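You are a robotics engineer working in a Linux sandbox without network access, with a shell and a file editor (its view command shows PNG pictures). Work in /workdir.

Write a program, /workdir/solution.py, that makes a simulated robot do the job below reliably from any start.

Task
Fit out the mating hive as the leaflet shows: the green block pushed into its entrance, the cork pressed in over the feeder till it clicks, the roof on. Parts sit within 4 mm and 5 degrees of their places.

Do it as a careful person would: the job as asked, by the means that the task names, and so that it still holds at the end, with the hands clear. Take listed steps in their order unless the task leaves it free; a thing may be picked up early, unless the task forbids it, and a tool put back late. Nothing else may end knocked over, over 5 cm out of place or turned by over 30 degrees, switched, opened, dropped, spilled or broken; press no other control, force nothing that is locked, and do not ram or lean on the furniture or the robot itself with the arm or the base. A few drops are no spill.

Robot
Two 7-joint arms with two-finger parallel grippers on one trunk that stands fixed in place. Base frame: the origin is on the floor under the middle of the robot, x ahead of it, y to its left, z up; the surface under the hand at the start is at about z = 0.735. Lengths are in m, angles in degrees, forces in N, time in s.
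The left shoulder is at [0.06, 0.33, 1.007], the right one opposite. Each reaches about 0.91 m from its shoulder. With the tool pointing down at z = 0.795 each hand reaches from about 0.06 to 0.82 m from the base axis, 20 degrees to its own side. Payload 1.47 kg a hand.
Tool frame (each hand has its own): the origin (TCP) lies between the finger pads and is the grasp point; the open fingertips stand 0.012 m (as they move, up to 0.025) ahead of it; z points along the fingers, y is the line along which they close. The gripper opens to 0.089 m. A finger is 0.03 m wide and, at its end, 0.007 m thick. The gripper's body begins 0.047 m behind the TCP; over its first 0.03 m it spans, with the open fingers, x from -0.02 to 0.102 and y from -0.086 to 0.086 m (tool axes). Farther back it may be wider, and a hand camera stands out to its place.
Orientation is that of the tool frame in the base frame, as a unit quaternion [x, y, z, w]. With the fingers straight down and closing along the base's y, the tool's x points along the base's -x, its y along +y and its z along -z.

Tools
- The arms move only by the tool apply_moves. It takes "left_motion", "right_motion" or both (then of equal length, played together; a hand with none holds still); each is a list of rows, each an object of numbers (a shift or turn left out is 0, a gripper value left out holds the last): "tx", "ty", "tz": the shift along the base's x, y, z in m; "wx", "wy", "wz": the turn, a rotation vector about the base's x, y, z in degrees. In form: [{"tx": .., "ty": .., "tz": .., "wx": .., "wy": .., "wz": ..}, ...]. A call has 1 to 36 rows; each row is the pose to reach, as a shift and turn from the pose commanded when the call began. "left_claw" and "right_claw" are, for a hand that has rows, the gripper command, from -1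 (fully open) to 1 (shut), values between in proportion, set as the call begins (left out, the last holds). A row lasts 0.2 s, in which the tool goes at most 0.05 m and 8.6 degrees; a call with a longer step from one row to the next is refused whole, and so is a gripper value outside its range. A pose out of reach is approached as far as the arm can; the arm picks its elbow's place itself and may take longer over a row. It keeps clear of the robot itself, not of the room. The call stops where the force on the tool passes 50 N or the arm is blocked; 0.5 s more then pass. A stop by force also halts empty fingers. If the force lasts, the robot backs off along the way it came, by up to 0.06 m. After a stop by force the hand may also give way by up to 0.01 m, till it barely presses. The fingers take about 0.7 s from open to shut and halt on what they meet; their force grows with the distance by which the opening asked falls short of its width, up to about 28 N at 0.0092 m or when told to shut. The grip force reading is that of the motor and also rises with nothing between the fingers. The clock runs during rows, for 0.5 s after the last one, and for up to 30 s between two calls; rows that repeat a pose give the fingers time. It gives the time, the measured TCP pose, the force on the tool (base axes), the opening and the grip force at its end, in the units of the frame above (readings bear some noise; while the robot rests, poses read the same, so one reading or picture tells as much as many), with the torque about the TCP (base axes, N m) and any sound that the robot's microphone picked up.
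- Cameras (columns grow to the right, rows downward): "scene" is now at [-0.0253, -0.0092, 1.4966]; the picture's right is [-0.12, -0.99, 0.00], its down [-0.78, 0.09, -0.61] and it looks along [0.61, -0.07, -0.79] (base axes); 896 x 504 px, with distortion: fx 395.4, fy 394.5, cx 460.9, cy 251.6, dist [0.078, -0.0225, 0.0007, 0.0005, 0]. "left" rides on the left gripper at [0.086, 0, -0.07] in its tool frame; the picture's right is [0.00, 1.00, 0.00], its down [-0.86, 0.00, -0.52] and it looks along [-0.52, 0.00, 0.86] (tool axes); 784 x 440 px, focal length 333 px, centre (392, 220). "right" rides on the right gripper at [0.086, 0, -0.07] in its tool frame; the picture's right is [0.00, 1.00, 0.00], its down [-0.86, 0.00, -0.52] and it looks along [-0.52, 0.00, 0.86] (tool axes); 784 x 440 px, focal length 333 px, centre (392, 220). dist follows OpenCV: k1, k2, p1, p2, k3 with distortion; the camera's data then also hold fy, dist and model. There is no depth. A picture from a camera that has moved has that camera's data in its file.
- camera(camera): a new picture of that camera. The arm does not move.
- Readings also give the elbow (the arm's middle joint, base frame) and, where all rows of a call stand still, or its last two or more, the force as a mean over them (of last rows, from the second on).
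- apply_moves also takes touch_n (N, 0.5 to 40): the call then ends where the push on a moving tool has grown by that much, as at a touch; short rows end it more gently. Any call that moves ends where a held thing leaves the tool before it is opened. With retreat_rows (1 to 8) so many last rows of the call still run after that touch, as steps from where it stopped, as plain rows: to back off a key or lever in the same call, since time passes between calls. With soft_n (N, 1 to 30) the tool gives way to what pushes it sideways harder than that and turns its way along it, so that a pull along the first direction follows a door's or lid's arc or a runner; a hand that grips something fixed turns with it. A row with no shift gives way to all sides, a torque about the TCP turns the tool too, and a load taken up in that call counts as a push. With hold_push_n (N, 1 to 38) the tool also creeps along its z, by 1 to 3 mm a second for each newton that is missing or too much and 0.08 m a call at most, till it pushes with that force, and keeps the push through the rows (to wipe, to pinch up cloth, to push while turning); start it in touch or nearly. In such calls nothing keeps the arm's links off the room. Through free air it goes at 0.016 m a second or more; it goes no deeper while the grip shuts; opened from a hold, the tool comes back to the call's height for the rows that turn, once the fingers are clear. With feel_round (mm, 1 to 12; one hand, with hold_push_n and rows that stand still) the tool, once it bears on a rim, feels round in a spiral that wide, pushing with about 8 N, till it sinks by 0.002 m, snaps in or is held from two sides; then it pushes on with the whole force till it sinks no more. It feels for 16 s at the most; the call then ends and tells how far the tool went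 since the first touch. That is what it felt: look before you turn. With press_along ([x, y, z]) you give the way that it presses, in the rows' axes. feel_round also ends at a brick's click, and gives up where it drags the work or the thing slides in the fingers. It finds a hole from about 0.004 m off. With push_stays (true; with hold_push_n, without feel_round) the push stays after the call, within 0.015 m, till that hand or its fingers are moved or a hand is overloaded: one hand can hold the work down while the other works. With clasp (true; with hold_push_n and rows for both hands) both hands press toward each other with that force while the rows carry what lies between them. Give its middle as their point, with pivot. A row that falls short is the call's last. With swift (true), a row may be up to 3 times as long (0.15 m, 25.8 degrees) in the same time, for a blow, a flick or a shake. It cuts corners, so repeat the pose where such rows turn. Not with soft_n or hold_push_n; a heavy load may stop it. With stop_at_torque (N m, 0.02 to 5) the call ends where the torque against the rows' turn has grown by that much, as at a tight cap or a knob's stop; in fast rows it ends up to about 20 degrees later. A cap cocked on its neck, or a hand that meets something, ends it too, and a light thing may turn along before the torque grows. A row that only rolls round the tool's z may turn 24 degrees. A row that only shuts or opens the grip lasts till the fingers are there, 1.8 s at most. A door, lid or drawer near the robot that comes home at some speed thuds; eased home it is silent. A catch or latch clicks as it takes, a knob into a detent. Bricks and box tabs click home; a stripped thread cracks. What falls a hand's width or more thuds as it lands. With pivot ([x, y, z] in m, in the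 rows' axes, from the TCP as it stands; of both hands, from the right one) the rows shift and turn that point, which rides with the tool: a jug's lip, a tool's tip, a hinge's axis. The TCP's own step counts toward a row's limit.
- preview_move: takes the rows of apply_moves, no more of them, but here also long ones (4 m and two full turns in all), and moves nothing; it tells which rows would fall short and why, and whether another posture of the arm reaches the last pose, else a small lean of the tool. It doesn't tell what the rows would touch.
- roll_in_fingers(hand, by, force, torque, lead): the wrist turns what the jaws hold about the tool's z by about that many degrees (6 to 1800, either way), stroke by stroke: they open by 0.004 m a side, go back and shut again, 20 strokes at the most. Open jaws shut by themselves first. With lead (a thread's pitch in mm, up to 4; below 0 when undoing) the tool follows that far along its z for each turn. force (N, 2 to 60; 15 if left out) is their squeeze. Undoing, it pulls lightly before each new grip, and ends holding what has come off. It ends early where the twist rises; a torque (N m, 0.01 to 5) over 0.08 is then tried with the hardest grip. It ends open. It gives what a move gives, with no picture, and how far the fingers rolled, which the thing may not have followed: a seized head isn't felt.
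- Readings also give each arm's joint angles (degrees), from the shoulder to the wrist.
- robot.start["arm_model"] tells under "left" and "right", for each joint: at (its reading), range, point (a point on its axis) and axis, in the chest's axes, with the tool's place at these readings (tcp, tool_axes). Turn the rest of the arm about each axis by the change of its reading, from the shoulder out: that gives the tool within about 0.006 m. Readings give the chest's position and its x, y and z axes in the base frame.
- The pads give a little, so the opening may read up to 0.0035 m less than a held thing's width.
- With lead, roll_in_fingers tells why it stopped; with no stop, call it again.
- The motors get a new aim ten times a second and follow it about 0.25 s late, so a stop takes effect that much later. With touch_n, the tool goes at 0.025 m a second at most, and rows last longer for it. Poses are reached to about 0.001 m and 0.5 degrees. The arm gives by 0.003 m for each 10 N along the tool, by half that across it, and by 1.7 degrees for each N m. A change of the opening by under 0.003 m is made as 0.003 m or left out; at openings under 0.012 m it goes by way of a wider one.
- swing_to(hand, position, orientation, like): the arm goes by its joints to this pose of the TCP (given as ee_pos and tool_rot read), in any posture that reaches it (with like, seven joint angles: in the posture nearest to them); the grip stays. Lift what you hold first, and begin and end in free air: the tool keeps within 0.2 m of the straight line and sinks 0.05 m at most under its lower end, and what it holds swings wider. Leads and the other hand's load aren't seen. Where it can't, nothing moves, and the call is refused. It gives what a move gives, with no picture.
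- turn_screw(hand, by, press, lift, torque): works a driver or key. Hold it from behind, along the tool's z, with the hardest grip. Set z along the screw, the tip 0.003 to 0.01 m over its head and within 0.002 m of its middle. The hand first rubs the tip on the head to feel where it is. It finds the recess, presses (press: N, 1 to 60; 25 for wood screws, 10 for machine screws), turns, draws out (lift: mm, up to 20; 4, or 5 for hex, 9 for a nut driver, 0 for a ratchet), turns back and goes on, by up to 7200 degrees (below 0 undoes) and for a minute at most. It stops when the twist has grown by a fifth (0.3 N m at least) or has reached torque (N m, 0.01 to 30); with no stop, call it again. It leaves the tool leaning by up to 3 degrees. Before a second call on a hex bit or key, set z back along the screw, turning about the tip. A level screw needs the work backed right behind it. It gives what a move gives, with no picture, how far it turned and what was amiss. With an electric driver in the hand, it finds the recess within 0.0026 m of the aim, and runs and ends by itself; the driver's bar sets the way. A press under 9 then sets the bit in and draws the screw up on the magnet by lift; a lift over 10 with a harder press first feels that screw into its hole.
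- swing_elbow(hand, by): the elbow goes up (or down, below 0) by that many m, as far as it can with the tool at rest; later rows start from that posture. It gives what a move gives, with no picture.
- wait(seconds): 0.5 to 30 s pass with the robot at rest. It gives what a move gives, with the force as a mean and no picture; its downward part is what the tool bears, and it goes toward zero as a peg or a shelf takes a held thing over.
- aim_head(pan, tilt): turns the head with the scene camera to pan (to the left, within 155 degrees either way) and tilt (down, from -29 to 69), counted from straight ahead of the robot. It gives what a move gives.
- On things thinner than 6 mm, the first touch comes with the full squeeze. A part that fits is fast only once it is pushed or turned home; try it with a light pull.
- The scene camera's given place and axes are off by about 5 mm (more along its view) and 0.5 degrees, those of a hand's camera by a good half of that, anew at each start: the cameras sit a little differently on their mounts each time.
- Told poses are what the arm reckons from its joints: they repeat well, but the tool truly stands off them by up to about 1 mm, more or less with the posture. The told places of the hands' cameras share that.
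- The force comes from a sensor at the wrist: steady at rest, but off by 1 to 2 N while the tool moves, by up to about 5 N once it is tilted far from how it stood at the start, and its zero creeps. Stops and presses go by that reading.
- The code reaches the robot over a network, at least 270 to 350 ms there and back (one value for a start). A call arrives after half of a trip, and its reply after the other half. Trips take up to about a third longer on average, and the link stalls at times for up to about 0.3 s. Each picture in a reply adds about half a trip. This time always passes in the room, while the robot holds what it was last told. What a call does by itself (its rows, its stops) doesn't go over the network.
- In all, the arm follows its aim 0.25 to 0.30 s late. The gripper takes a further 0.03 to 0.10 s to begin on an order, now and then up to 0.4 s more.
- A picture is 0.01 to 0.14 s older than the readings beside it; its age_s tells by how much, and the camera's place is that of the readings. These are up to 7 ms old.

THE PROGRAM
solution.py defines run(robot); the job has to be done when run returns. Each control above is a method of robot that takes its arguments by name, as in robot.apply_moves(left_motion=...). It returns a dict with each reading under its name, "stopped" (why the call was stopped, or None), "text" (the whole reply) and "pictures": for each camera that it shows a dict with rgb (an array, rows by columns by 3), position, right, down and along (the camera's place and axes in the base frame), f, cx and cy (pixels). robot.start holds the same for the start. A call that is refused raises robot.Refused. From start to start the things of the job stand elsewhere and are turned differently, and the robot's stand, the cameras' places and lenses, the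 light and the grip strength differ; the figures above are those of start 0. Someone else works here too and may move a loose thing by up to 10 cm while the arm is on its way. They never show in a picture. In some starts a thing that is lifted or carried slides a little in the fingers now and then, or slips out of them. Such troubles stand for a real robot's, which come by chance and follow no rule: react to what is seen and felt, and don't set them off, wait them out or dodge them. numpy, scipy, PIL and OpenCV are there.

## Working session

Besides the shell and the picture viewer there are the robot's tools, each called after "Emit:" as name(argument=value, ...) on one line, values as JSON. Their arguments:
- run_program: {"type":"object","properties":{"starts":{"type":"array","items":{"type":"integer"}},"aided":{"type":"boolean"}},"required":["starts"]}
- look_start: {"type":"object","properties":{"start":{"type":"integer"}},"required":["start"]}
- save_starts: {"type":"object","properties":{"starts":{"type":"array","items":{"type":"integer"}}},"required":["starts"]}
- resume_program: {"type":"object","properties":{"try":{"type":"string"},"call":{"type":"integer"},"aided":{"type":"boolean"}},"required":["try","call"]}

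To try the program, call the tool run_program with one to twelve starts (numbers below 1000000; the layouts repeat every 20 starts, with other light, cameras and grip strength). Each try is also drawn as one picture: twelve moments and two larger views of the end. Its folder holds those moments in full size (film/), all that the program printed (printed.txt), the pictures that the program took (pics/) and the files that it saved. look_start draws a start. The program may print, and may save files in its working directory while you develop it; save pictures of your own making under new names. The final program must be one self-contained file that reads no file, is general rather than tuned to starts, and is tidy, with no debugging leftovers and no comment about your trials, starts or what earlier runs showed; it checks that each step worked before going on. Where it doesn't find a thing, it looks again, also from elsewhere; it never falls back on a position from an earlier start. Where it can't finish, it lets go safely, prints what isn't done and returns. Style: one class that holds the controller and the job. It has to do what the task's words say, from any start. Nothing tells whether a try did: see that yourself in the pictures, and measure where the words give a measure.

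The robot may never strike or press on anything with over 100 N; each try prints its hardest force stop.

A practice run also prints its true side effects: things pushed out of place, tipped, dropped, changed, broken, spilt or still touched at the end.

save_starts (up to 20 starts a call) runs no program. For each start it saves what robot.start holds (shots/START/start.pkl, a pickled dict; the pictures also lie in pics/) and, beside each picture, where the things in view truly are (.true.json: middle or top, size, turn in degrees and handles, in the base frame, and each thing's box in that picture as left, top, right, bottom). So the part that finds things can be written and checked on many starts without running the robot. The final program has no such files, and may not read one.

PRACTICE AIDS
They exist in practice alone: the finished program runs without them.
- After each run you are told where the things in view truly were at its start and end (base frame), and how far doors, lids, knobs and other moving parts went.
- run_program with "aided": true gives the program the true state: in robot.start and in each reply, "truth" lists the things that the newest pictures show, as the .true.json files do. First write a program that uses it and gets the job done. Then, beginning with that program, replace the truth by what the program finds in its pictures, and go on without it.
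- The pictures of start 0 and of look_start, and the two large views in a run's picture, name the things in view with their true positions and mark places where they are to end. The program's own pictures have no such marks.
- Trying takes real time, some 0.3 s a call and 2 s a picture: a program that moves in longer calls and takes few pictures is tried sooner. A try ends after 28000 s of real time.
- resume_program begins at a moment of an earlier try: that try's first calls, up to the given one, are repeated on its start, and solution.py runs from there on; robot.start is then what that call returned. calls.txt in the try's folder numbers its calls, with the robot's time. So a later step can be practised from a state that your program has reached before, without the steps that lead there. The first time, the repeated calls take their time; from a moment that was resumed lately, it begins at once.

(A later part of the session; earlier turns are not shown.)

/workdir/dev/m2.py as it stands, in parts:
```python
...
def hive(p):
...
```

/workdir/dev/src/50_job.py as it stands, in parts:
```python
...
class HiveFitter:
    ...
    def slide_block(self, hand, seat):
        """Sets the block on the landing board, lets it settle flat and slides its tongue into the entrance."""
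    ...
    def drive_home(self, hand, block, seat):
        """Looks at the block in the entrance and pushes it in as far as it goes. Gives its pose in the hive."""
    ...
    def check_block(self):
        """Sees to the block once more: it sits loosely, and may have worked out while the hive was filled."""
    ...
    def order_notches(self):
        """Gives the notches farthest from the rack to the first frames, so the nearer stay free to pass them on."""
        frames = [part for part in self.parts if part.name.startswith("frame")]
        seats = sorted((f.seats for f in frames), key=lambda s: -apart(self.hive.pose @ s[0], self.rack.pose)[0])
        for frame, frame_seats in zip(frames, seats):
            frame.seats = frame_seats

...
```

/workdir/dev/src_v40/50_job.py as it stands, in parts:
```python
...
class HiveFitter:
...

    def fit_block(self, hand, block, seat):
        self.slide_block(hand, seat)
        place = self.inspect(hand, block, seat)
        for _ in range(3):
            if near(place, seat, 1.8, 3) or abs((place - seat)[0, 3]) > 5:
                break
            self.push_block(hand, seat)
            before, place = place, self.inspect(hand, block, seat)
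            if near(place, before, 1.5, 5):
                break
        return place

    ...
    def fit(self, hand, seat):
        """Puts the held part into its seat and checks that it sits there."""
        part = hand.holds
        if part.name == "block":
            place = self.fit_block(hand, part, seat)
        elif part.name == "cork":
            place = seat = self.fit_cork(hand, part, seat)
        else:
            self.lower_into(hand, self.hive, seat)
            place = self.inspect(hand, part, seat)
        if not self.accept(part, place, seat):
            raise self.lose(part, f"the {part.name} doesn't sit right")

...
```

```bash
cd /workdir/dev && sed -n 1,480p src/50_job.py
```

```text
# ---------------------------------------------------------------- the job

Setback = RuntimeError
# Rounds of views straight down: the camera's x, its way out from the middle of the table, and its heading.
OVERVIEWS = ([(470, 265, 0), (580, 265, -20)], [(500, 0, -20), (680, 150, -10)], [(380, 480, 20), (600, 480, 10)])
SURE = 0.72
CELLS = np.pad(pixel_grid((100, -900), (900, 700), 10), ((0, 0), (0, 0), (0, 1)), constant_values=TABLE)


class HiveFitter:
    """Controls both arms and works through the leaflet."""

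    def __init__(self, robot):
        self.robot = robot
        self.things = make_things()
        self.parts = [thing for thing in self.things.values() if thing.seats]
        self.hive, self.rack, self.leaflet = (self.things[name] for name in ("hive", "rack", "leaflet"))
        self.hands = [Record(side=side, out=out, offset=np.zeros(3), mount=np.eye(4), holds=None, doubts=False)
                      for side, out in (("left", 1), ("right", -1))]
        self.balances = {camera: colour_balance(picture) for camera, picture in robot.start["pictures"].items()}
        self.ground = None
        self.snags = []
        self.clicked = False
        self.take_in(robot.start)
        for hand in self.hands:
            hand.aim = hand.pose

    # ---- readings and motion

    def take_in(self, reply):
        """Notes a reply's readings. A hand's `offset` brings them in line with its camera's pose."""
        self.reply = reply
        self.clicked |= any(sound in str(reply.get("heard")) for sound in ("snap", "click"))
        for hand in self.hands:
            hand.elbow_roll = abs(reply[f"{hand.side}_joint angles"][2])
            hand.told = 1000 * np.array(reply[f"{hand.side}_ee_pos"])
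            hand.opening = 1000 * reply[f"{hand.side}_grip_width"]
            hand.force = np.array(reply[f"{hand.side}_contact_force"])
            hand.pose = pose(hand.told + hand.offset,
                             Rotation.from_quat(reply[f"{hand.side}_tool_rot"]).as_rotvec(degrees=True))
        self.follow()

    def follow(self):
        """Lets held things go with their hand, and the others with what they sit in."""
        for hand in self.hands:
            if hand.holds:
                hand.holds.pose = hand.pose @ inv(hand.grasp)
        for thing in self.parts:
            if thing.base:
                thing.pose = None if thing.base.pose is None else thing.base.pose @ thing.place

    def other(self, hand):
        return self.hands[hand is self.hands[0]]

    def holder(self, thing):
        return next((hand for hand in self.hands if hand.holds is thing), None)

    def move(self, hand, path, opening=None, step=40.0, pause=0, **options):
        """Takes the tool through a list of poses. Tells whether it got to the last one."""
        start = pose(hand.offset) @ hand.aim
        poses = [start] * pause
        for a, b in zip([start] + path, path):
            distance, angle = apart(a, b)
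            count = max(1, int(np.ceil(max(distance / step, angle / 8))))
            poses += [between(a, b, k / count) for k in range(1, count + 1)]
        if opening is not None:
            options[f"{hand.side}_claw"] = float(np.clip(1 - 2 * opening / OPEN, -1, 1))
        arrived = True
        while poses and arrived:
            count = next((k for k, p in enumerate(poses) if k == 36 or apart(start, p)[1] > 170), len(poses))
            rows = [np.r_[(p - start)[:3, 3] / 1000, turn_of(p @ inv(start))].tolist() for p in poses[:count]]
            options[f"{hand.side}_motion"] = [dict(zip(("tx", "ty", "tz", "wx", "wy", "wz"), row)) for row in rows]
            self.take_in(self.robot.apply_moves(**options))
            sent, end, poses = [start] + poses[:count], poses[count - 1], poses[count:]
            load = norm(hand.force)
            arrived = not self.reply["stopped"] and near(hand.pose, end, 5 + load, 3 + load / 8)
            if self.reply["stopped"] and "touch_n" in options:
                end = nearest_on(sent, hand.pose)
            elif not arrived:
                end = hand.pose
            start, hand.aim = end, pose(-hand.offset) @ end
            self.check_grip(hand)
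        return arrived

    def nudge(self, hand, way, **options):
        """Shifts the tool from where it was last told to be."""
        return self.move(hand, [pose(hand.offset + way) @ hand.aim], **options)

    def set_fingers(self, hand, opening):
        self.move(hand, [], opening, pause=1)

    def sink(self, hand, goal, touch=4.0, step=5.0):
        """Goes gently to a pose. Tells whether it got there without touching anything."""
        return self.move(hand, [goal], step=step, touch_n=touch)

    def swing(self, hand, goal):
        """Goes to a pose by the joints, ending with the elbow up."""
        like = [-hand.out * bearing(hand.side, goal), 0, 0, 110, 0, 70, hand.out * twist(hand.side, goal)]
        try:
            self.take_in(self.robot.swing_to(
                hand=hand.side, position=((goal[:3, 3] - hand.offset) / 1000).tolist(),
                orientation=Rotation.from_matrix(goal[:3, :3]).as_quat().tolist(), like=list(map(float, like))))
        except self.robot.Refused:
            return False
        hand.aim = pose(-hand.offset) @ hand.pose
        return near(hand.pose, goal, 8, 4)

    def cruising(self, tool, load=None, grasp=None):
        """The same pose, high enough for the hand and its load to pass over everything, even a lost thing."""
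        tops = [carried(t.pose, t.shape.corners)[:, 2].max() for t in self.obstacles(load, self.leaflet)]
        tops += [TABLE + RIM + np.ptp(t.shape.corners[:, 2]) for t in self.things.values()
                 if t.pose is None and t.last is not None]
        low = carried(tool, hand_corners())[:, 2].min() - 3
        if load:
            low = min(low, carried(tool @ inv(grasp), load.shape.corners)[:, 2].min())
        return raised(tool, max(0, max(tops + [TABLE + RIM]) + 15 - low))

    def above(self, hand, tool):
        return self.cruising(tool, hand.holds, hand.holds and hand.grasp)

    def rise(self, hand):
        goal = self.above(hand, pose(hand.offset) @ hand.aim)
        if goal[2, 3] > hand.pose[2, 3] + 2:
            self.move(hand, [goal], step=20)

    def travel(self, hand, goal, opening=None):
        """Rises, crosses over with the wrist rolling the way that it can, and sinks to the goal."""
        self.rise(hand)
        start, end = self.above(hand, hand.pose), self.above(hand, goal)
        roll = np.diff([twist(hand.side, tool) + bearing(hand.side, tool) for tool in (start, end)])[0]
        path = []
        for share in np.linspace(0, 1, int(max(apart(start, end)[0] / 36, abs(roll) / 7)) + 2)[1:-1]:
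            tool = self.above(hand, spun(between(start, spun(end, -roll), share), roll * share))
            inward = pose(5 * unit((SHOULDERS[hand.side] - tool[:3, 3]) * (1, 1, 0)))
            while stretch(hand.side, tool) > 636:
                tool = inward @ tool
            path.append(tool)
        pause = max(0, 3 - len(path)) if opening is not None and abs(opening - hand.opening) > 5 else 0
        if not self.move(hand, path + [end] * (1 + pause), opening):
            if norm(hand.force) > 8:
                raise Setback("the hand met something on its way")
            self.nudge(hand, (0, 0, 60))
            if not (self.swing(hand, raised(end, 50)) and self.move(hand, [end])):
                raise Setback("the arm doesn't get there")
        if end[2, 3] > goal[2, 3] + 0.3 and not self.sink(hand, goal):
            raise self.snag(goal, "the hand met something on its way down")

    def park(self, hand):
        """Takes an empty hand out of the way, with its elbow up; a loaded one waits over the table."""
        rest = shifted(330, 530 * hand.out, 1080) @ turned(z=180) @ DOWN
        if hand.holds:
            rest = pose((420, 330 * hand.out, TABLE), turn_of(hand.pose))
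            rest = self.above(hand, spun(rest, 180 - heading(rest)))
        if not near(hand.pose, rest, 20, 20):
            self.travel(hand, rest, None if hand.holds else OPEN)
        if hand.elbow_roll > 40 and not hand.holds:
            self.swing(hand, rest)

    def check_grip(self, hand):
        """Notices a thing that has left the fingers."""
        told = "left the tool" in str(self.reply["stopped"])
        if hand.holds and (told or hand.opening < max(hand.grip.width - 6, 0.6)):
            lost, hand.holds, hand.doubts = hand.holds, None, False
            raise self.lose(lost, f"the {lost.name} slipped out of the fingers")

    def lose(self, thing, reason, fallen=True):
        """Forgets where a thing is, and gives the setback."""
        thing.last, thing.fallen = carried(thing.pose, thing.shape.middle), fallen and bool(thing.seats)
        thing.pose = thing.base = None
        self.follow()
        return Setback(reason)

    def snag(self, tool, reason, weight=1):
        """Notes a tool pose that didn't work, so that plans keep away from it, and gives the setback."""
        self.snags += [tool] * weight
        return Setback(reason)

    # ---- seeing

    def view_of(self, camera, picture):
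        view = make_view(picture, *self.balances[camera])
        for hand in self.hands:
            if hand.side == camera:
                view.pose = view.told @ hand.mount
                hand.pose = view.told @ inv(CAMERA)
                hand.offset = hand.pose[:3, 3] - hand.told
                hand.lens = dict(focal=view.focal, centre=view.centre, size=view.size)
                view.hiders = [(finger_shape(round(hand.opening)), hand.pose)]
        self.follow()
        return view

    def look(self, camera):
        return self.view_of(camera, self.robot.camera(camera=camera)["pictures"][camera])

    def obstacles(self, *but):
        """The things whose poses are known, without the given ones and what sits in them."""
        return [t for t in self.things.values()
                if t.pose is not None and not any(b is not None and (t is b or t.base is b) for b in but)]

    def past_things(self, view, *but):
        """The view with all known things, but for the given ones, as hiders."""
        return changed(view, hiders=view.hiders + [(t.shape, t.pose) for t in self.obstacles(*but)])

    def whole(self, thing):
        """The shape of a thing together with the parts that sit in it."""
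        inner = [(colour, carried(part.place, corners))
                 for part in self.parts if part.base is thing for colour, corners in part.solids]
        return make_shape(thing.solids + inner, 4) if inner else thing.shape

    def calibrate(self, hand, views):
        """Finds how the camera sits on its hand from the outline of the open fingers."""
        solids = finger_solids(OPEN)
        pads = make_shape([s for k, s in enumerate(solids) if k % 5 < 3], 1.0)
        links = make_shape([s for k, s in enumerate(solids) if k % 5 >= 3])

        def fitted(start, rounds):
            tool = changed(unknown(inv(CAMERA), (3, 3, 3, 0.4, 0.4, 0.4)), pose=start)
            for reaches in rounds:
                sightings = [(changed(v, hiders=[(links, v.pose @ tool.pose)]), pads, [tool]) for v in views]
                tool.count = sum(found.count for found in adjust([tool], sightings, reaches))
            return tool

        best = inv(CAMERA)
        for across, along, rounds in ((3, (-9, -3, 3, 9), [(22, 16), (10, 5), (3, 2)]),
                                      (1, (-2, 0, 2), [(4, 3), (2,)])):
            fits = [fitted(shifted(x, 0, z) @ best, rounds) for x in (-across, 0, across) for z in along]
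            best = max(fits, key=lambda fit: fit.count).pose
        hand.mount = inv(best @ CAMERA)
        for view in views:
            view.pose = view.told @ hand.mount

    def search(self, view, thing):
        """The best match for a thing standing anywhere on the table in this view, or None."""
        shape, view = self.whole(thing), self.past_things(view, thing)
        starts = standing_poses(view, shape, thing.colour, range(0, 360 // len(thing.turns), 10))
        results = [match([view], shape, start) for start in starts]
        if results and len(thing.turns) == 1 and thing.grips:
            results = [right_way_round([view], shape, best_of(results))]
        return best_of([r for r in results if r.share > 0.48 and r.colour > 0.45 and r.shown > 0.1 and r.count > 20])

    def confirm(self, view, thing):
        """The match for a thing close to where it is thought to be, or None."""
        shape, views = self.whole(thing), [self.past_things(view, thing)]
        result = match(views, shape, thing.pose, reaches=(6, 3, 2, 2))
        if result.share < 0.7:
            result = best_of([result, match(views, shape, thing.pose, reaches=(24, 12, 6, 3, 2))])
        if thing.name == "board":
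            result = right_way_round(views, shape, result)
        return result if result.share * result.colour > 0.27 and result.count > 20 else None

    def put(self, thing, where):
        """Notes a thing's new pose; of those that look the same, the one nearest to the old pose."""
        old = where if thing.pose is None else thing.pose
        thing.pose = min((where @ turned(z=turn) for turn in thing.turns), key=lambda p: apart(p, old)[1])
        if thing.base:
            thing.place = inv(thing.base.pose) @ thing.pose
        self.follow()

    def observe(self, view, thing):
        """Brings a thing's pose up to date from a close view."""
        may_lie = bool(thing.base) or thing.fallen
        result = self.confirm(view, thing)
        if not may_lie and not (result and result.share > SURE):
            result = best_of([result, self.search(view, thing)])
        if not result:
            raise self.lose(thing, f"the {thing.name} isn't where it was", may_lie)
        self.put(thing, result.pose)

    def observe_held(self, view, hand):
        """Measures how the part lies between the fingers, where it may have slid down and swung.

        Of a frame and the block only the slide can be told, and the excluder is too thin even for that.
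        """
        shape, view = hand.holds.shape, self.past_things(view, hand.holds)
        crossing = np.abs(shape.tangents @ hand.grasp[:3, 1]) > 0.7
        ends = changed(shape, points=shape.points[crossing], tangents=shape.tangents[crossing])
        plumb = turned(y=np.degrees(np.arctan2(-hand.pose[2, 0], -hand.pose[2, 2])))
        spread, drops = (1, 0.5, 3, 0.3, 2, 0.3), (0, 5, 10, -5)
        if hand.holds.name == "excluder":
            spread, drops = (0.01, 0.5, 0.01, 0.3, 0.01, 0.3), [0]
        elif hand.holds.name in (*RACK_PLACES, "block") and not hand.grip.slanted:
            spread = (0.5, 0.5, 3, 0.3, 0.01, 0.3)
        options = []
        for drop in drops:
            slide = unknown(shifted(z=drop), spread)
            chain = [inv(view.pose) @ hand.pose @ plumb, slide, inv(hand.grasp @ plumb)]
            share = adjust([slide], [(view, shape, chain)], (9, 4, 2))[0].share
            share += adjust([unknown(np.eye(4), ANYHOW)], [(view, ends, chain)], [2])[0].share / 2
            options.append((share - abs(slide.pose[2, 3]) / 100, slide.pose))
        hand.grasp = hand.grasp @ plumb @ inv(plumb @ max(options, key=lambda option: option[0])[1])
        self.follow()

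    def vantages(self, hand, point, back=0):
        """The poses within reach from which the hand's camera looks at a point from close by, or from farther back."""
        tools = [self.cruising(pose(point, (0, 0, yaw)) @ raised(DOWN, 60) @ shifted(x=back) @ turned(y=tilt))
                 for yaw in range(0, 360, 30) for tilt in (0, 20)]
        return [tool for tool in tools if strain(hand.side, tool) < np.inf]

    def look_at(self, hand, thing, tool):
        """A close view of a thing: from above the given pose, unless it shows far better from elsewhere."""
        tool = self.cruising(raised(tool, 60))
        tools = sorted(self.vantages(hand, carried(thing.pose, thing.shape.middle)), key=lambda t: apart(t, tool)[1])
        if strain(hand.side, tool) < np.inf or not tools:
            tools.insert(0, tool)
        if thing.name == "excluder":  # Seen from beyond its ends, its shiny edges mislead.
            tools = [t for t in tools if abs((inv(thing.pose) @ t @ CAMERA)[1, 3]) < 51] or tools
        views = [Record(pose=t @ CAMERA, hiders=[(finger_shape(round(OPEN)), t)], **hand.lens) for t in tools]
        doubts = [vagueness(self.past_things(view, thing), thing.shape, thing.pose, FLAT) for view in views]
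        self.travel(hand, next(t for t, doubt in zip(tools, doubts) if doubt <= 2.2 * min(doubts)), OPEN)
        return self.look(hand.side)

    def overview(self, hand, x, out, turn):
        """A view straight down from high above the table."""
        camera = shifted(x, out * hand.out - 75, 1240) @ turned(z=180 + turn * hand.out) @ DOWN @ turned(z=90)
        self.travel(hand, camera @ inv(CAMERA), OPEN)
        return self.look(hand.side)

    def survey(self):
        """Looks over the table, from more places if need be, till the pose of every thing is known."""
        first = self.ground is None
        views = {hand.side: [self.view_of(hand.side, self.robot.start["pictures"][hand.side])] if first else []
                 for hand in self.hands}
        for hand in self.hands:
            self.park(hand)
        scene = self.look("scene")
        sought = [t for t in self.things.values() if t is not self.leaflet and not t.base and not self.holder(t)
                  and (t.grips or t.pose is None)]
        for viewpoints in OVERVIEWS:
            for hand in self.hands:
                if not hand.holds:
                    self.park(self.other(hand))
                    views[hand.side] += [self.overview(hand, *viewpoint) for viewpoint in viewpoints]
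                    if first:
                        self.calibrate(hand, views[hand.side])
            for thing in sought:
                self.locate(thing, views["left"] + views["right"])
            for thing in sought:
                if thing.pose is None and thing.last is not None and thing.seats:
                    self.hunt(thing, views["left"] + views["right"])
            sought = [thing for thing in sought if thing.pose is None]
            if not sought:
                break
        if self.leaflet.pose is None:
            self.locate_leaflet([scene] + views["left"] + views["right"])
        if first:
            self.chart_ground(views["left"] + views["right"])

    def chart_ground(self, views):
        """Maps where things may be set down: among the things and on the bare wood beside them."""
        corners = np.vstack([carried(t.pose, t.shape.corners)[:, :2] for t in self.obstacles()])
        sides = ConvexHull(corners).equations
        among = np.max(CELLS[..., :2] @ sides[:, :2].T + sides[:, 2], axis=-1) < 20
        pixels = [project(view, carried(inv(view.pose), CELLS)) for view in views]
        wood = np.max([likeness(tint_of(sample(view, p)) - view.cast, "table") * inside(view, p)
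                       for view, p in zip(views, pixels)], axis=0)
        beside = (cv2.blur(wood, (3, 3)) > 0.75) & (np.abs(CELLS[..., 0] - corners[:, 0].min() - 150) < 150)
        self.ground = 10 * cv2.distanceTransform((among | beside).astype(np.uint8), cv2.DIST_L2, 5)

    def locate_leaflet(self, views):
        rough = find_leaflet(views)
        if rough is not None:
            sheet = unknown(rough, (15, 15, 0.1, 0.1, 0.1, 3))
            adjust([sheet], [(self.past_things(view), self.leaflet.shape, [inv(view.pose), sheet]) for view in views],
                   (14, 8, 4))
            self.leaflet.pose = sheet.pose

    def locate(self, thing, views):
        """Finds a thing where it was, or standing elsewhere. One that no view could show keeps its pose."""
        result = None
        if thing.pose is not None:
            result = best_of(r for r in (self.confirm(view, thing) for view in views) if r and r.share > 0.5)
            shown = max(colour_match(self.past_things(view, thing), thing.shape, thing.pose)[1] for view in views)
            if not result and shown < 0.3:
                return
        if not thing.fallen and not (result and result.share > SURE):
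            result = best_of([result] + [self.search(view, thing) for view in views])
        if result:
            self.put(thing, result.pose)
        elif thing.pose is not None:
            self.lose(thing, "", thing.fallen)

    def hunt(self, part, overviews):
        """Finds a part that may lie anyhow, from close by at the likeliest places."""
        overviews = [self.past_things(view) for view in overviews]
        close, far = ([pose(carried(where, part.shape.middle))
                       for where in tumbled_poses(overviews, part.shape, part.last, radius)] for radius in (200, 900))
        # Lying flat, the feeder shows where its mouth is only from aside.
        back, rolls = (110, (-135, -45, 45, 135)) if part.name == "feeder" else (0, (-90, 0, 90))
        for place in islice(distinct(close[:1] + [pose(part.last)] + far, 70, 1), 4):
            point = np.r_[place[:2, 3], TABLE + 50]
            hand = min(self.hands, key=lambda h: norm(point - SHOULDERS[h.side]) + 1000 * bool(h.holds))
            tools = self.vantages(hand, point, back)
            if not tools:
                continue
            self.park(self.other(hand))
            views = []
            for roll in rolls:
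                self.travel(hand, min(tools, key=lambda t: abs(twist(hand.side, t) - roll) + lean(t)), OPEN)
                views.append(self.look(hand.side))
            part.pose = self.pin_down(part, views, point)
            if part.pose is not None:
                return

    def pin_down(self, part, views, point):
        """The pose near a point, in any attitude, that several close views bear out for a part; or None."""
        for base in (self.hive, self.rack):
            result = base.pose is not None and best_of(self.confirm(view, base) for view in views)
            if result and near(result.pose, base.pose, 6, 3):
                self.put(base, result.pose)
        views = [self.past_things(view) for view in views]
        seats = [self.hive.pose @ seat for seat in part.seats[:1] if self.hive.pose is not None]
        starts = tumbled_poses(views, part.shape, point, 140) + seats + [slot for _, slot in self.free_slots(part)]

        def merit(result):
            return result.count * result.share * result.colour

        results = [match(views, part.shape, start, ANYHOW, (14, 8, 4, 2)) for start in starts]
        for result in sorted(results, key=merit)[-2:]:
            middle = pose(part.shape.middle)
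            results += [match(views, part.shape, result.pose @ middle @ pose(turn=turn) @ inv(middle), ANYHOW)
                        for turn in 180 * np.eye(3)]
        best = max(results, key=merit, default=None)
        if not (best and best.share > 0.45 and best.colour > 0.55 and best.count > 60):
            return None
        if part.name == "feeder":
            return match(views, part.shape, web_right_way(views, part.shape, best.pose), ANYHOW, (4, 2)).pose
        return slots_right_way(views, part.shape, best.pose) if part.name == "excluder" else best.pose

    # ---- planning

    @staticmethod
    def spare_room(tool, opening, obstacles):
        """The room that the hand has to spare in this pose; below 0 it is too near something."""
        spare = 8.0
        for points, margin in ((finger_shape(round(opening)).points, 0.8), (wrist_points(), 4)):
            points = carried(tool, points)
            spare = min([spare, points[:, 2].min() - TABLE - margin]
                        + [room(points, t.shape, t.pose, 14) - margin for t in obstacles])
            if spare < 0:
                break
        return spare

    def effort(self, hand, tools, top, opening, obstacles):
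        """The cost of working in these tool poses after coming down from `top`; infinite where it can't be done."""
        snags = sum(any(near(snag, tool, 20, 12) for tool in tools) for snag in self.snags)
        cost, spare = max(strain(hand.side, tool) for tool in tools + [top]) + (0, 4, np.inf)[min(snags, 2)], np.inf
        for tool in tools:
            if cost == np.inf or spare < 0:
                return np.inf
            spare = min(spare, self.spare_room(tool, opening, obstacles))
        return cost + 2 / (1 + spare) if spare >= 0 else np.inf

    def pick_cost(self, hand, thing, where, grip):
        """The cost of taking a thing at `where`, or of setting it down there."""
        tool = where @ grip.tool
        if strain(hand.side, tool) == np.inf:
            return np.inf
        around = self.obstacles(thing) + [Record(shape=self.whole(thing), pose=where)]
        top = self.cruising(approach(tool, grip), thing, grip.tool)
        return (tool[2, 1] / 0.3) ** 2 + self.effort(hand, [tool, approach(tool, grip)], top, grip.opening, around)

    def seat_cost(self, hand, part, seat, grip):
        where = self.hive.pose @ seat
        before = where @ shifted(y=-22) if part.name == "block" else raised(where, 25)
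        if (grip.slanted or strain(hand.side, where @ grip.tool) == np.inf
                or self.crowded(part.shape, before, 4, part, self.hive)):
            return np.inf
        top = self.cruising(before @ grip.tool, part, grip.tool)
        return self.effort(hand, [where @ grip.tool, before @ grip.tool], top, grip.width + 5, self.obstacles(part))

    def crowded(self, shape, where, margin, *but):
        """Whether a shape in this pose comes within a margin of the known things, but for the given ones."""
        points = carried(where, shape.points)
        return any(room(points, t.shape, t.pose) < margin or room(carried(t.pose, t.shape.points), shape, where, 1) < 0
                   for t in self.obstacles(*but))

    def to_edge(self, points):
        """How far the outermost of the points lies within the charted ground."""
        cells = np.round((np.atleast_2d(points) - CELLS[0, 0])[:, 1::-1] / 10)
        return self.ground[tuple(np.clip(cells, 0, np.array(self.ground.shape) - 1).astype(int).T)].min()
```

```bash
cd /workdir/dev && sed -n 480,1000p src/50_job.py
```

```text
        return self.ground[tuple(np.clip(cells, 0, np.array(self.ground.shape) - 1).astype(int).T)].min()

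    def all_picks(self, grips):
        return [Record(hand=hand, grip=grip, cost=grip.cost) for hand, grip in product(self.hands, grips)]

    def picks(self, thing, handles=None):
        """The ways to take a thing as it lies, the best first."""
        holder = self.holder(thing)
        if holder:
            return [Record(hand=holder, grip=changed(holder.grip, tool=holder.grasp), cost=0.0)]
        found = self.all_picks(handles or thing.grips + thing.rescue * thing.fallen)
        for pick in found:
            pick.cost += self.pick_cost(pick.hand, thing, thing.pose, pick.grip.scoop or pick.grip)
        return sorted((pick for pick in found if pick.cost < np.inf), key=lambda pick: pick.cost)

    def direct_plan(self, part, picks):
        """The best of the picks with which the part can go into the hive, with its seat; or None."""
        best = None
        for pick, seat in product(picks, part.seats):
            if best and pick.cost > best.cost - 0.5:
                break
            cost = pick.cost + self.seat_cost(pick.hand, part, seat, pick.grip)
            if cost < (best.cost if best else np.inf):
                best = Record(thing=part, hand=pick.hand, grip=pick.grip, seat=seat, spot=None, cost=cost)
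        return best

    def free_slots(self, part):
        """The empty places for a frame or the excluder in the rack and in the hive, as (base, pose)."""
        places = [(base, place) for name in RACK_PLACES if name[:5] == part.name[:5]
                  for base, place in ((self.rack, RACK_PLACES[name]), (self.hive, self.things[name].seats[0]))]
        return [(base, base.pose @ place) for base, place in places if base.pose is not None
                and not any(near(base.pose @ place, t.pose, 15, 181) for t in self.obstacles(part))]

    def table_spots(self, part, rest):
        """The poses, turned as `rest`, in which a part can lie on the open table; the handiest come first."""
        corners = carried(rest, part.shape.corners - part.shape.middle)
        rest = raised(rest, TABLE - corners[:, 2].min()) @ pose(-part.shape.middle)
        cells, to_edge = CELLS[::4, ::4, :2].reshape(-1, 2), self.ground[::4, ::4].ravel()
        way = norm(cells - self.hive.pose[:2, 3], axis=1) + norm(cells - (400, 0), axis=1)
        order = np.argsort(way - 3 * np.minimum(to_edge, 120))
        cells = cells[order][to_edge[order] > np.ptp(corners[:, :2], axis=0).min() / 2 + 10]
        spots = (shifted(*cell) @ turned(z=yaw) @ rest for cell in cells for yaw in range(0, 360, 45))
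        return (spot for spot in spots
                if self.to_edge(carried(spot, part.shape.corners)) and not self.crowded(part.shape, spot, 20, part))

    def parking_places(self, part, picks, rest):
        """Where a part can be set down, turned as `rest`: the base, the pose and the picks that are fit for it."""
        middle, thin = pose(part.shape.middle), part.name == "excluder"
        square = [pick for pick in picks if not (pick.grip.slanted or pick.hand.doubts or slant(rest) > 1)]
        for (base, slot), turn in product(self.free_slots(part), part.turns):
            if base is self.rack or not thin:
                yield base, slot @ turned(z=turn) @ middle @ rest @ inv(middle), picks if thin else square
        if not thin:
            yield from ((None, spot, picks) for spot in islice(self.table_spots(part, rest), 240))

    def parking_plans(self, part, picks, rest=np.eye(4)):
        """For each free slot and spot, the best of the picks with which a part can be set down, turned as `rest`."""
        picks = [pick for pick in picks if lean(rest @ pick.grip.tool) < MOST_LEAN][:20]
        for base, spot, able in self.parking_places(part, picks, rest) if picks else []:
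            risk = 0 if base else 4 * (part.name in RACK_PLACES) + max(0, 120 - self.to_edge(spot[:3, 3])) / 20
            plans = [Record(thing=part, hand=p.hand, grip=p.grip, base=base, spot=spot,
                            cost=p.cost + risk + self.pick_cost(p.hand, part, spot, p.grip)) for p in able]
            yield from [plan for plan in sorted(plans, key=lambda plan: plan.cost)[:1] if plan.cost < np.inf]

    def relay_plan(self, part, picks, onward, rest=np.eye(4)):
        """How to set a part down, turned as `rest`, where one of the onward picks can take it over; or None."""
        onward = [pick for pick in onward if lean(rest @ pick.grip.tool) < MOST_LEAN]
        options = []
        for plan in self.parking_plans(part, picks, rest) if onward else []:
            plan.cost += min(p.cost + self.pick_cost(p.hand, part, plan.spot, p.grip) for p in onward)
            if plan.cost < np.inf:
                options.append(plan)
            if len(options) == 10:
                break
        return min(options, key=lambda plan: plan.cost, default=None)

    def part_plan(self, part):
        """How to bring a part into the hive, or else to a spot from which it can go there; or None."""
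        picks = self.picks(part)
        onward = (self.direct_plan(part, [pick]) for pick in self.all_picks(part.grips))
        return self.direct_plan(part, picks) or self.relay_plan(part, picks, filter(None, onward))

    def righting_plan(self, part):
        """How to stand a held or fallen part upright, or else lay it on its side or its head on the way there."""
        picks = self.picks(part)
        plan, goals = next(self.parking_plans(part, picks), None), [np.eye(4)]
        for rests in (part.sides, [turned(x=180)]):
            onward = self.all_picks(g for g in part.rescue if any(lean(goal @ g.tool) < MOST_LEAN for goal in goals))
            plan = plan or next(filter(None, (self.relay_plan(part, picks, onward, rest) for rest in rests)), None)
            goals = rests
        return plan

    def slide_plan(self, thing, part):
        """The least slide of the hive, or of the fallen part itself, after which the part can be handled; or None."""
        picks, middle = self.picks(thing, thing.drags), pose(thing.shape.middle)
        steps, turns = range(-125, 126, 25), [0] + [way * t for t in (14, 28, 45, 65, 90, 130, 175) for way in (1, -1)]
        moves = sorted(product(steps, steps, turns), key=lambda move: norm(np.divide(move, (45, 45, 28))))
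        for move in moves[1:] if picks else []:
            way = [spun(shifted(x, y) @ thing.pose @ middle, turn) @ inv(middle)
                   for x, y, turn in np.outer((1, 0.8, 0.6, 0.4, 0.2), move)]
            ends = [laid_flat(thing.shape, where) if thing.drags else where for where in way[:2]]
            if (not self.to_edge(carried(ends[0], thing.shape.corners)) or self.crowded(thing.shape, ends[0], 8, thing)
                    or any(self.crowded(thing.shape, raised(where, 4), 2, thing) for where in way[1:])):
                continue
            able = (p for p in picks if all(self.pick_cost(p.hand, thing, where, p.grip) < np.inf for where in way))
            pick = next(able, None)
            if pick and all(self.can_handle(part, thing, end) for end in ends):
                return Record(thing=thing, hand=pick.hand, grip=pick.grip, base=None, spot=ends[0], cost=pick.cost)
        return None

    def can_handle(self, part, thing, where):
        """Whether there would be a plan for the part if a thing were in this pose."""
        here, thing.pose = thing.pose, where
        self.follow()
        plan = self.part_plan(part) or part.fallen and self.righting_plan(part)
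        thing.pose = here
        self.follow()
        return bool(plan)

    def plan(self, part):
        """The next move for a part: into the hive, to a better spot, out of the hand, or of the hive itself."""
        missing = [t.name for t in (self.hive, self.rack, part) if t.pose is None]
        if missing:
            raise Setback(f"the {missing[0]} can't be found")
        holder = self.holder(part)
        plan = holder and holder.doubts and self.righting_plan(part) or self.part_plan(part)
        if not plan and (holder or part.fallen):
            plan = self.righting_plan(part)
        if not plan and not holder:
            plan = part.fallen and part.drags and self.slide_plan(part, part) or self.slide_plan(self.hive, part)
        if not plan:
            raise Setback(f"there is no room to fit the {part.name}")
        return plan

    # ---- handling

    def take(self, hand, thing, hold):
        """Looks at a thing from above and, unless it lies otherwise than planned, closes the fingers on it."""
        planned, grip = thing.pose, hold.scoop or hold
        self.observe(self.look_at(hand, thing, planned @ grip.tool), thing)
        if len(thing.turns) > 2:
            thing.pose = thing.pose @ turned(z=yaw_of(inv(thing.pose) @ planned))
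        if not near(thing.pose, planned, 6, 4):
            return False
        goal = thing.pose @ grip.tool
        entry = approach(goal, grip)
        self.travel(hand, entry if norm((entry - goal)[:2, 3]) > 1 else self.above(hand, goal), grip.opening)
        if not self.sink(hand, goal, step=2.0 if grip.slanted else 5.0) and not near(hand.pose, goal, 2.5, 3):
            self.move(hand, [raised(entry, max(0, hand.pose[2, 3] - goal[2, 3]))], step=10)
            raise self.snag(goal, f"the fingers met something on their way to the {thing.name}")
        self.set_fingers(hand, 0)
        if not max(hold.width - 5, 0.6) < hand.opening < grip.width + 3:
            self.set_fingers(hand, grip.opening)
            self.move(hand, [entry], step=10)
            raise self.lose(thing, f"the fingers missed the {thing.name}", thing.fallen or bool(thing.base))
        off = inv(goal) @ hand.pose
        hand.holds, hand.grip = thing, hold
        hand.grasp = hold.tool @ pose(off[:3, 3] * (1, 0, 1), turn_of(off) * (0, 1, 0))
        loose, thing.base, thing.fallen = thing.fallen or thing.name == "block", None, False
        if loose:
            self.work_free(hand)
        return True

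    def work_free(self, hand):
        """Draws the held part sideways where it would rub on other things on its way up."""
        part, others = hand.holds, self.obstacles(hand.holds)
        points = np.vstack([carried(part.pose, part.shape.points),
                            carried(hand.pose, finger_shape(round(hand.grip.width)).points)])

        def rubbing(shift):
            way = [(*shift * share, 1) for share in (0.3, 0.6, 1)] + [(*shift, z) for z in (6, 15, 30, 60, 90)]
            return norm(shift) / 5 + sum(4 - room(points + p, t.shape, t.pose, 4) for p in way for t in others)

        ways = [turned(z=yaw_of(part.pose) + yaw)[:2, 0] for yaw in range(0, 360, 45)]
        shift = min((size * way for size in (0, 6, 12, 24) for way in ways), key=rubbing)
        if shift.any():
            self.nudge(hand, (*shift, 0.5), step=2)

    def let_go(self, hand):
        hand.holds, hand.doubts = None, False
        self.set_fingers(hand, hand.grip.width + 5)
        self.move(hand, [approach(pose(hand.offset) @ hand.aim, hand.grip)], step=8)
        self.rise(hand)

    def peeking(self, hand, tool):
        """A pose beside this one from which the camera sees past the held part."""
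        part = hand.holds
        sides = [self.above(hand, tool @ shifted(y=way * part.aside)) for way in (-1, 1)]
        return min(sides, key=lambda side: strain(hand.side, side) + norm(side[:2, 3] - SHOULDERS[hand.side][:2]) / 100
                   + 9 * self.crowded(part.shape, side @ inv(hand.grasp), 12, part))

    def line_up(self, hand, base, place):
        """Brings the held part above a place in the hive or the rack, checking both by sight."""
        for _ in range(3):
            goal = self.above(hand, base.pose @ place @ hand.grasp)
            self.travel(hand, self.peeking(hand, goal) if hand.holds.aside else goal)
            view = self.look(hand.side)
            self.observe_held(view, hand)
            self.observe(view, base)
            if near(goal, self.above(hand, base.pose @ place @ hand.grasp), 10, 4):
                return
            if base is self.hive and self.seat_cost(hand, hand.holds, place, self.picks(hand.holds)[0].grip) == np.inf:
                break
        raise Setback(f"the {hand.holds.name} can't be lined up")

    def look_again(self, hand, base):
        """Renews the poses of the held part and its goal from close by, as far as they show."""
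        view = self.look(hand.side)
        self.observe_held(view, hand)
        result = self.confirm(view, base)
        if result and near(result.pose, base.pose, 6, 3):
            self.put(base, result.pose)

    def jiggle(self, hand):
        """Circles with a light push, wider and wider, till a part that rests on an edge sinks. Tells if it did."""
        start, angles = pose(hand.offset) @ hand.aim, np.radians(np.arange(0, 541, 30))
        for radius in (1.8, 3.0, 4.2):
            circle = [shifted(radius * np.cos(a), radius * np.sin(a), -2.2) @ start for a in angles]
            self.move(hand, circle + [raised(start, -2.2)] * 2)
            if hand.pose[2, 3] < start[2, 3] - 1.3:
                return True
        return False

    def lower_into(self, hand, base, place):
        """Lowers the held part till it rests in its place, feeling about for the way in."""
        part = hand.holds
        for _ in range(2):
            self.line_up(hand, base, place)
            self.travel(hand, self.above(hand, base.pose @ place @ hand.grasp))
            if part.name.startswith("frame") and self.sink(hand, base.pose @ raised(place, 32) @ hand.grasp):
                self.look_again(hand, base)
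            goal = base.pose @ place @ hand.grasp
            self.move(hand, [raised(goal, hand.pose[2, 3] - goal[2, 3])], step=10)
            for _ in range(4):
                if self.sink(hand, raised(goal, -9), 3.5, 3.5):
                    break
                if hand.pose[2, 3] - goal[2, 3] < part.slack:
                    return self.let_go(hand)
                if not self.jiggle(hand):
                    break
        hand.doubts = True
        raise self.snag(goal, f"the {part.name} doesn't go into its place")

    def slide_block(self, hand, seat):
        """Sets the block on the landing board, lets it settle flat and slides its tongue into the entrance."""
        before = shifted(y=-22) @ seat
        self.line_up(hand, self.hive, seat)
        self.travel(hand, self.hive.pose @ raised(before, 6) @ hand.grasp)
        self.look_again(hand, self.hive)
        self.move(hand, [self.hive.pose @ raised(before, 4) @ hand.grasp], step=3)
        in_air = self.sink(hand, self.hive.pose @ raised(before, -6) @ hand.grasp, 2, 1.2)
        if in_air or hand.holds.pose[2, 3] > (self.hive.pose @ seat)[2, 3] + 5:
            hand.doubts = True
            raise Setback("the block doesn't come to rest on the landing board")
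        self.set_fingers(hand, hand.grip.width + 5)
        self.set_fingers(hand, 0)
        self.nudge(hand, 23 * self.hive.pose[:3, 1], step=2)
        self.let_go(hand)

    def push_block(self, hand, seat):
        """Pushes the block home from behind with shut fingers, if there is room for that."""
        block = self.things["block"]
        gap = (seat - inv(self.hive.pose) @ block.pose)[1, 3]
        back = pose(-(gap + 8) * self.hive.pose[:3, 1])
        ends = [self.hive.pose @ seat @ grip.tool for grip in grips((0, -33, 17), 0, 0, 0, (-8, -16, -22, 15, 22, 30))]
        costs = [self.effort(hand, [end, back @ end], self.cruising(back @ end), 0, self.obstacles(block))
                 + apart(end, hand.pose)[1] / 30 for end in ends]
        if min(costs) == np.inf:
            return
        end = ends[np.argmin(costs)]
        self.travel(hand, back @ end, 0)
        self.move(hand, [end], step=1.5)
        self.nudge(hand, -6 * self.hive.pose[:3, 1], step=3)
        block.pose = self.hive.pose @ seat

    def press_cork(self, hand, seat):
        """Presses the cork down with shut fingers, harder and harder till it clicks."""
        top = self.hive.pose @ seat @ shifted(z=24)
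        tools = [top @ turned(z=yaw) @ DOWN @ turned(y=tilt) @ shifted(x=12 * np.sign(tilt), z=-fingertip(0))
                 for yaw in range(0, 360, 30) for tilt in (0, 12, 24)]
        tool = min(tools, key=lambda t: lean(t) / 6 + apart(t, hand.pose)[1] / 90
                   + self.effort(hand, [raised(t, 6)], raised(t, 60), 0, self.obstacles()))
        self.travel(hand, raised(tool, 25), 0)
        rest = hand.force
        if self.sink(hand, raised(tool, -6), 3, 2):
            raise Setback("the cork isn't in the hole")
        pressing = True
        while pressing and not self.clicked and norm(hand.force - rest) < 47 and hand.pose[2, 3] > tool[2, 3] - 12:
            pressing = self.nudge(hand, (0, 0, -1.5 if norm(hand.force - rest) > 32 else -4), step=2)
        self.nudge(hand, (0, 0, 50), step=8)

    def inspect(self, hand, part, seat):
        """Looks at a part that has been let go in the hive, and gives its pose there."""
        view = self.look_at(hand, part, raised(hand.pose, -35))
        hive = self.confirm(view, self.hive)
        if hive:
            self.put(self.hive, hive.pose)
        views, home = [self.past_things(view, part)], self.hive.pose @ seat
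        results = [match(views, part.shape, home, SEATED, (5, 3, 2, 2)),
                   match(views, part.shape, raised(part.pose, (home - part.pose)[2, 3]), BESIDE, (16, 8, 4, 2)),
                   match(views, part.shape, part.pose, ANYHOW, (20, 10, 5, 2))]
        bottom = carried(home, part.shape.corners)[:, 2].min()
        results = results[:2] + [r for r in results[2:] if carried(r.pose, part.shape.corners)[:, 2].min() > bottom - 3]
        result = next(r for r in results if r.count >= 0.8 * max(r.count for r in results))
        if part.name == "board":
            result = right_way_round(views, part.shape, result)
        if result.share < 0.3:
            raise self.lose(part, f"the {part.name} didn't stay in the hive")
        part.pose = result.pose
        return inv(self.hive.pose) @ part.pose

    def drive_home(self, hand, block, seat):
        """Looks at the block in the entrance and pushes it in as far as it goes. Gives its pose in the hive."""
        place = self.inspect(hand, block, seat)
        for _ in range(3):
            if near(place, seat, 1.8, 3) or abs((place - seat)[0, 3]) > 5:
                break
            self.push_block(hand, seat)
            before, place = place, self.inspect(hand, block, seat)
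            if near(place, before, 1.5, 5):
                break
        return place

    def fit_cork(self, hand, cork, seat):
        """Puts the cork into the board's hole and presses it; the click tells that it is home."""
        board = self.things["board"]
        place, self.clicked = board.place @ inv(board.seats[0]) @ seat, False
        self.lower_into(hand, self.hive, place)
        for _ in range(3):
            if not self.clicked and near(self.inspect(hand, cork, place), place, 6, 181):
                self.press_cork(hand, place)
        if not self.clicked:
            raise self.lose(cork, "the cork doesn't click")
        return place

    def fit(self, hand, seat):
        """Puts the held part into its seat and checks that it sits there."""
        part = hand.holds
        if part.name == "block":
            self.slide_block(hand, seat)
            place = self.drive_home(hand, part, seat)
        elif part.name == "cork":
            place = seat = self.fit_cork(hand, part, seat)
        else:
            self.lower_into(hand, self.hive, seat)
            place = self.inspect(hand, part, seat)
        if not self.accept(part, place, seat):
            raise self.lose(part, f"the {part.name} doesn't sit right")

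    def accept(self, part, place, seat):
        """Notes a part as fitted if this pose in the hive is close enough to its seat. Tells whether it is."""
        place = raised(place, max(0, (seat - place)[2, 3]))
        cocked = part.aside and np.ptp(carried(place, box(100, 60, [0]))[:, 2]) > 4
        if near(place, seat, 3.5, 4) and not cocked:
            part.base, part.place, part.fitted = self.hive, place, True
        return part.fitted

    def found_in_seat(self, part):
        """Whether a part that had got lost has turned up right in its seat. The cork would still need its click."""
        found = part.fallen and part.name != "cork" and part.pose is not None and self.hive.pose is not None
        return found and any(self.accept(part, inv(self.hive.pose) @ part.pose, seat) for seat in part.seats)

    def set_down(self, hand, base, spot):
        """Sets the held part down on the table or in a slot, or slides the held hive."""
        thing = hand.holds
        if thing is self.hive:
            self.move(hand, [spot @ hand.grasp], step=8)
            self.let_go(hand)
            self.observe(self.look_at(hand, thing, hand.pose), thing)
        elif base:
            place = inv(base.pose) @ spot
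            self.lower_into(hand, base, place)
            thing.base, thing.place, thing.fallen = base, place, bool(slant(spot) > 10)
            self.follow()
        else:
            self.travel(hand, self.above(hand, spot @ hand.grasp))
            self.observe_held(self.look(hand.side), hand)
            goal = spot @ hand.grasp
            self.travel(hand, self.above(hand, goal))
            in_air = self.sink(hand, raised(goal, 8), 3) and self.sink(hand, raised(goal, -12), 1.5, 1.5)
            if in_air or not near(hand.pose, goal, 18, 5):
                raise self.snag(goal, f"the {thing.name} can't be set down there", 2)
            self.let_go(hand)
            thing.pose, thing.fallen = spot, thing.name in RACK_PLACES or bool(slant(spot) > 10)

    def drag(self, hand, part, grip, spot):
        """Slides a part to a spot with the fingertips pressed on it."""
        tool = part.pose @ grip.tool
        self.travel(hand, raised(tool, 12), grip.opening)
        if self.sink(hand, raised(tool, -12), 3, 2) or not near(hand.pose, tool, 9, 5):
            raise self.snag(tool, f"the {part.name} doesn't lie as it seemed to")
        self.move(hand, [raised(spot @ grip.tool, (hand.pose - tool)[2, 3])], step=6, pause=4, hold_push_n=6)
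        self.nudge(hand, (0, 0, 30), step=10)
        hand.aim, part.pose = pose(-hand.offset) @ hand.pose, spot

    def carry_out(self, plan):
        self.park(self.other(plan.hand))
        if plan.hand.elbow_roll > 60 and not plan.hand.holds:
            self.park(plan.hand)
        if plan.grip.width is None:
            self.drag(plan.hand, plan.thing, plan.grip, plan.spot)
        elif plan.hand.holds or self.take(plan.hand, plan.thing, plan.grip):
            if plan.spot is None:
                self.fit(plan.hand, plan.seat)
            else:
                self.set_down(plan.hand, plan.base, plan.spot)

    def install(self, part):
        """Works on a part till it is fitted; after a setback it looks over the table and plans anew."""
        self.snags, setbacks, unsure = [], 0, self.ground is None
        for _ in range(24):
            try:
                if unsure:
                    self.survey()
                unsure = False
                if not self.found_in_seat(part):
                    self.carry_out(self.plan(part))
            except (Setback, self.robot.Refused) as trouble:
                setbacks, unsure = setbacks + 1, True
                if setbacks == 8:
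                    raise
                print(f"Trying again: {trouble}.")
            if part.fitted:
                return
        raise Setback(f"the {part.name} can't be brought to the hive")

    def check_block(self):
        """Sees to the block once more: it sits loosely, and may have worked out while the hive was filled."""
        block = self.things["block"]
        hand = min(self.hands, key=lambda hand: norm(block.pose[:3, 3] - SHOULDERS[hand.side]))
        block.base, block.fitted, block.fallen = None, False, True
        with suppress(Setback, self.robot.Refused):
            self.park(self.other(hand))
            self.accept(block, self.drive_home(hand, block, block.seats[0]), block.seats[0])
        if not block.fitted:
            self.install(block)

    def order_notches(self):
        """Gives the notches farthest from the rack to the first frames, so the nearer stay free to pass them on."""
        frames = [part for part in self.parts if part.name.startswith("frame")]
        seats = sorted((f.seats for f in frames), key=lambda s: -apart(self.hive.pose @ s[0], self.rack.pose)[0])
        for frame, frame_seats in zip(frames, seats):
            frame.seats = frame_seats

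    def clear_off(self, hand):
        """Sets down what a hand still holds, if need be right where it is, and takes the hand away."""
        with suppress(Setback, self.robot.Refused):
            if hand.holds and hand.holds.seats and self.hive.pose is not None:
                for plan in islice(self.parking_plans(hand.holds, self.picks(hand.holds)), 1):
                    self.set_down(hand, plan.base, plan.spot)
        with suppress(Setback, self.robot.Refused):
            if hand.holds:
                self.sink(hand, raised(hand.pose, TABLE - hand.pose[2, 3]))
                self.let_go(hand)
        with suppress(Setback, self.robot.Refused):
            self.park(hand)

    def run(self):
        try:
            for part in self.parts:
                if part.name == "frame 1":
                    self.order_notches()
                if part.name == "roof":
                    self.check_block()
                if not part.fitted:
                    self.install(part)
        except Exception as trouble:  # Whatever it was, the hands have to let go and clear off.
            print(f"Stopped: {trouble}. Not fitted: {', '.join(p.name for p in self.parts if not p.fitted)}.")
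        for hand in sorted(self.hands, key=lambda hand: not hand.holds):
            self.clear_off(hand)


def run(robot):
    HiveFitter(robot).run()
```

```bash
cd /workdir/dev && cp -r src src_scoop && cp src_v40/40_reach.py src/40_reach.py && python3 - <<'E'
old=open('src_v40/50_job.py').read()
new=open('src_scoop/50_job.py').read()
def rep(s,a,b):
    assert s.count(a)==1,(a,s.count(a))
    return s.replace(a,b)
s=old
s=rep(s,'''    def fit_block(self, hand, block, seat):
        self.slide_block(hand, seat)
''','''    def drive_home(self, hand, block, seat):
        """Looks at the block in the entrance and pushes it in as far as it goes. Gives its pose in the hive."""
''')
s=rep(s,'''            place = self.fit_block(hand, part, seat)
''','''            self.slide_block(hand, seat)
            place = self.drive_home(hand, part, seat)
''')
i=new.index('    def check_block'); j=new.index('    def order_notches')
s=rep(s,'    def order_notches',new[i:j]+'    def order_notches')
s=rep(s,'''                    self.order_notches()
''','''                    self.order_notches()
                if part.name == "roof":
                    self.check_block()
''')
open('src/50_job.py','w').write(s)
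E
cat build.sh; ./build.sh final; cd ..; diff dev/final_v40.py solution.py; python3 -c "import solution"; awk 'length>120' solution.py | wc -l; grep -n -i "truth\|open(" solution.py; cp solution.py dev/final_v46.py; cp -r dev/src dev/src_v46; cat dev/s.sh
```

```text
#!/bin/sh
# build.sh [final | drv.py [RUN CALL]]
cd /workdir/dev
cat src/*.py > sol.py
if [ "$1" = final ]; then cp sol.py ../solution.py
elif [ -n "$1" ]; then { cat sol.py rec.py; [ -n "$2" ] && python3 snap.py $2 $3; cat "$1"; } > ../solution.py; fi
1699,1700c1699,1700
<     def fit_block(self, hand, block, seat):
<         self.slide_block(hand, seat)
---
>     def drive_home(self, hand, block, seat):
>         """Looks at the block in the entrance and pushes it in as far as it goes. Gives its pose in the hive."""
1727c1727,1728
<             place = self.fit_block(hand, part, seat)
---
>             self.slide_block(hand, seat)
>             place = self.drive_home(hand, part, seat)
1812a1814,1824
>     def check_block(self):
>         """Sees to the block once more: it sits loosely, and may have worked out while the hive was filled."""
>         block = self.things["block"]
>         hand = min(self.hands, key=lambda hand: norm(block.pose[:3, 3] - SHOULDERS[hand.side]))
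>         block.base, block.fitted, block.fallen = None, False, True
>         with suppress(Setback, self.robot.Refused):
>             self.park(self.other(hand))
>             self.accept(block, self.drive_home(hand, block, block.seats[0]), block.seats[0])
>         if not block.fitted:
>             self.install(block)
> 
1837a1850,1851
>                 if part.name == "roof":
>                     self.check_block()
0
#!/bin/sh
cd /workdir/dev; date; python3 st.py $1 | sed 's/; the commanded pose is now the measured one//; s/!! SETBACK/!!/; s/ out of the fingers//' | grep -v "STOP.*left the tool\|HEARD.*thud\|PLAN.*: hive" | cut -c1-150; python3 a1.py $1 | sed 's/ [a-z]*[0-9]*:1\b//g'
```

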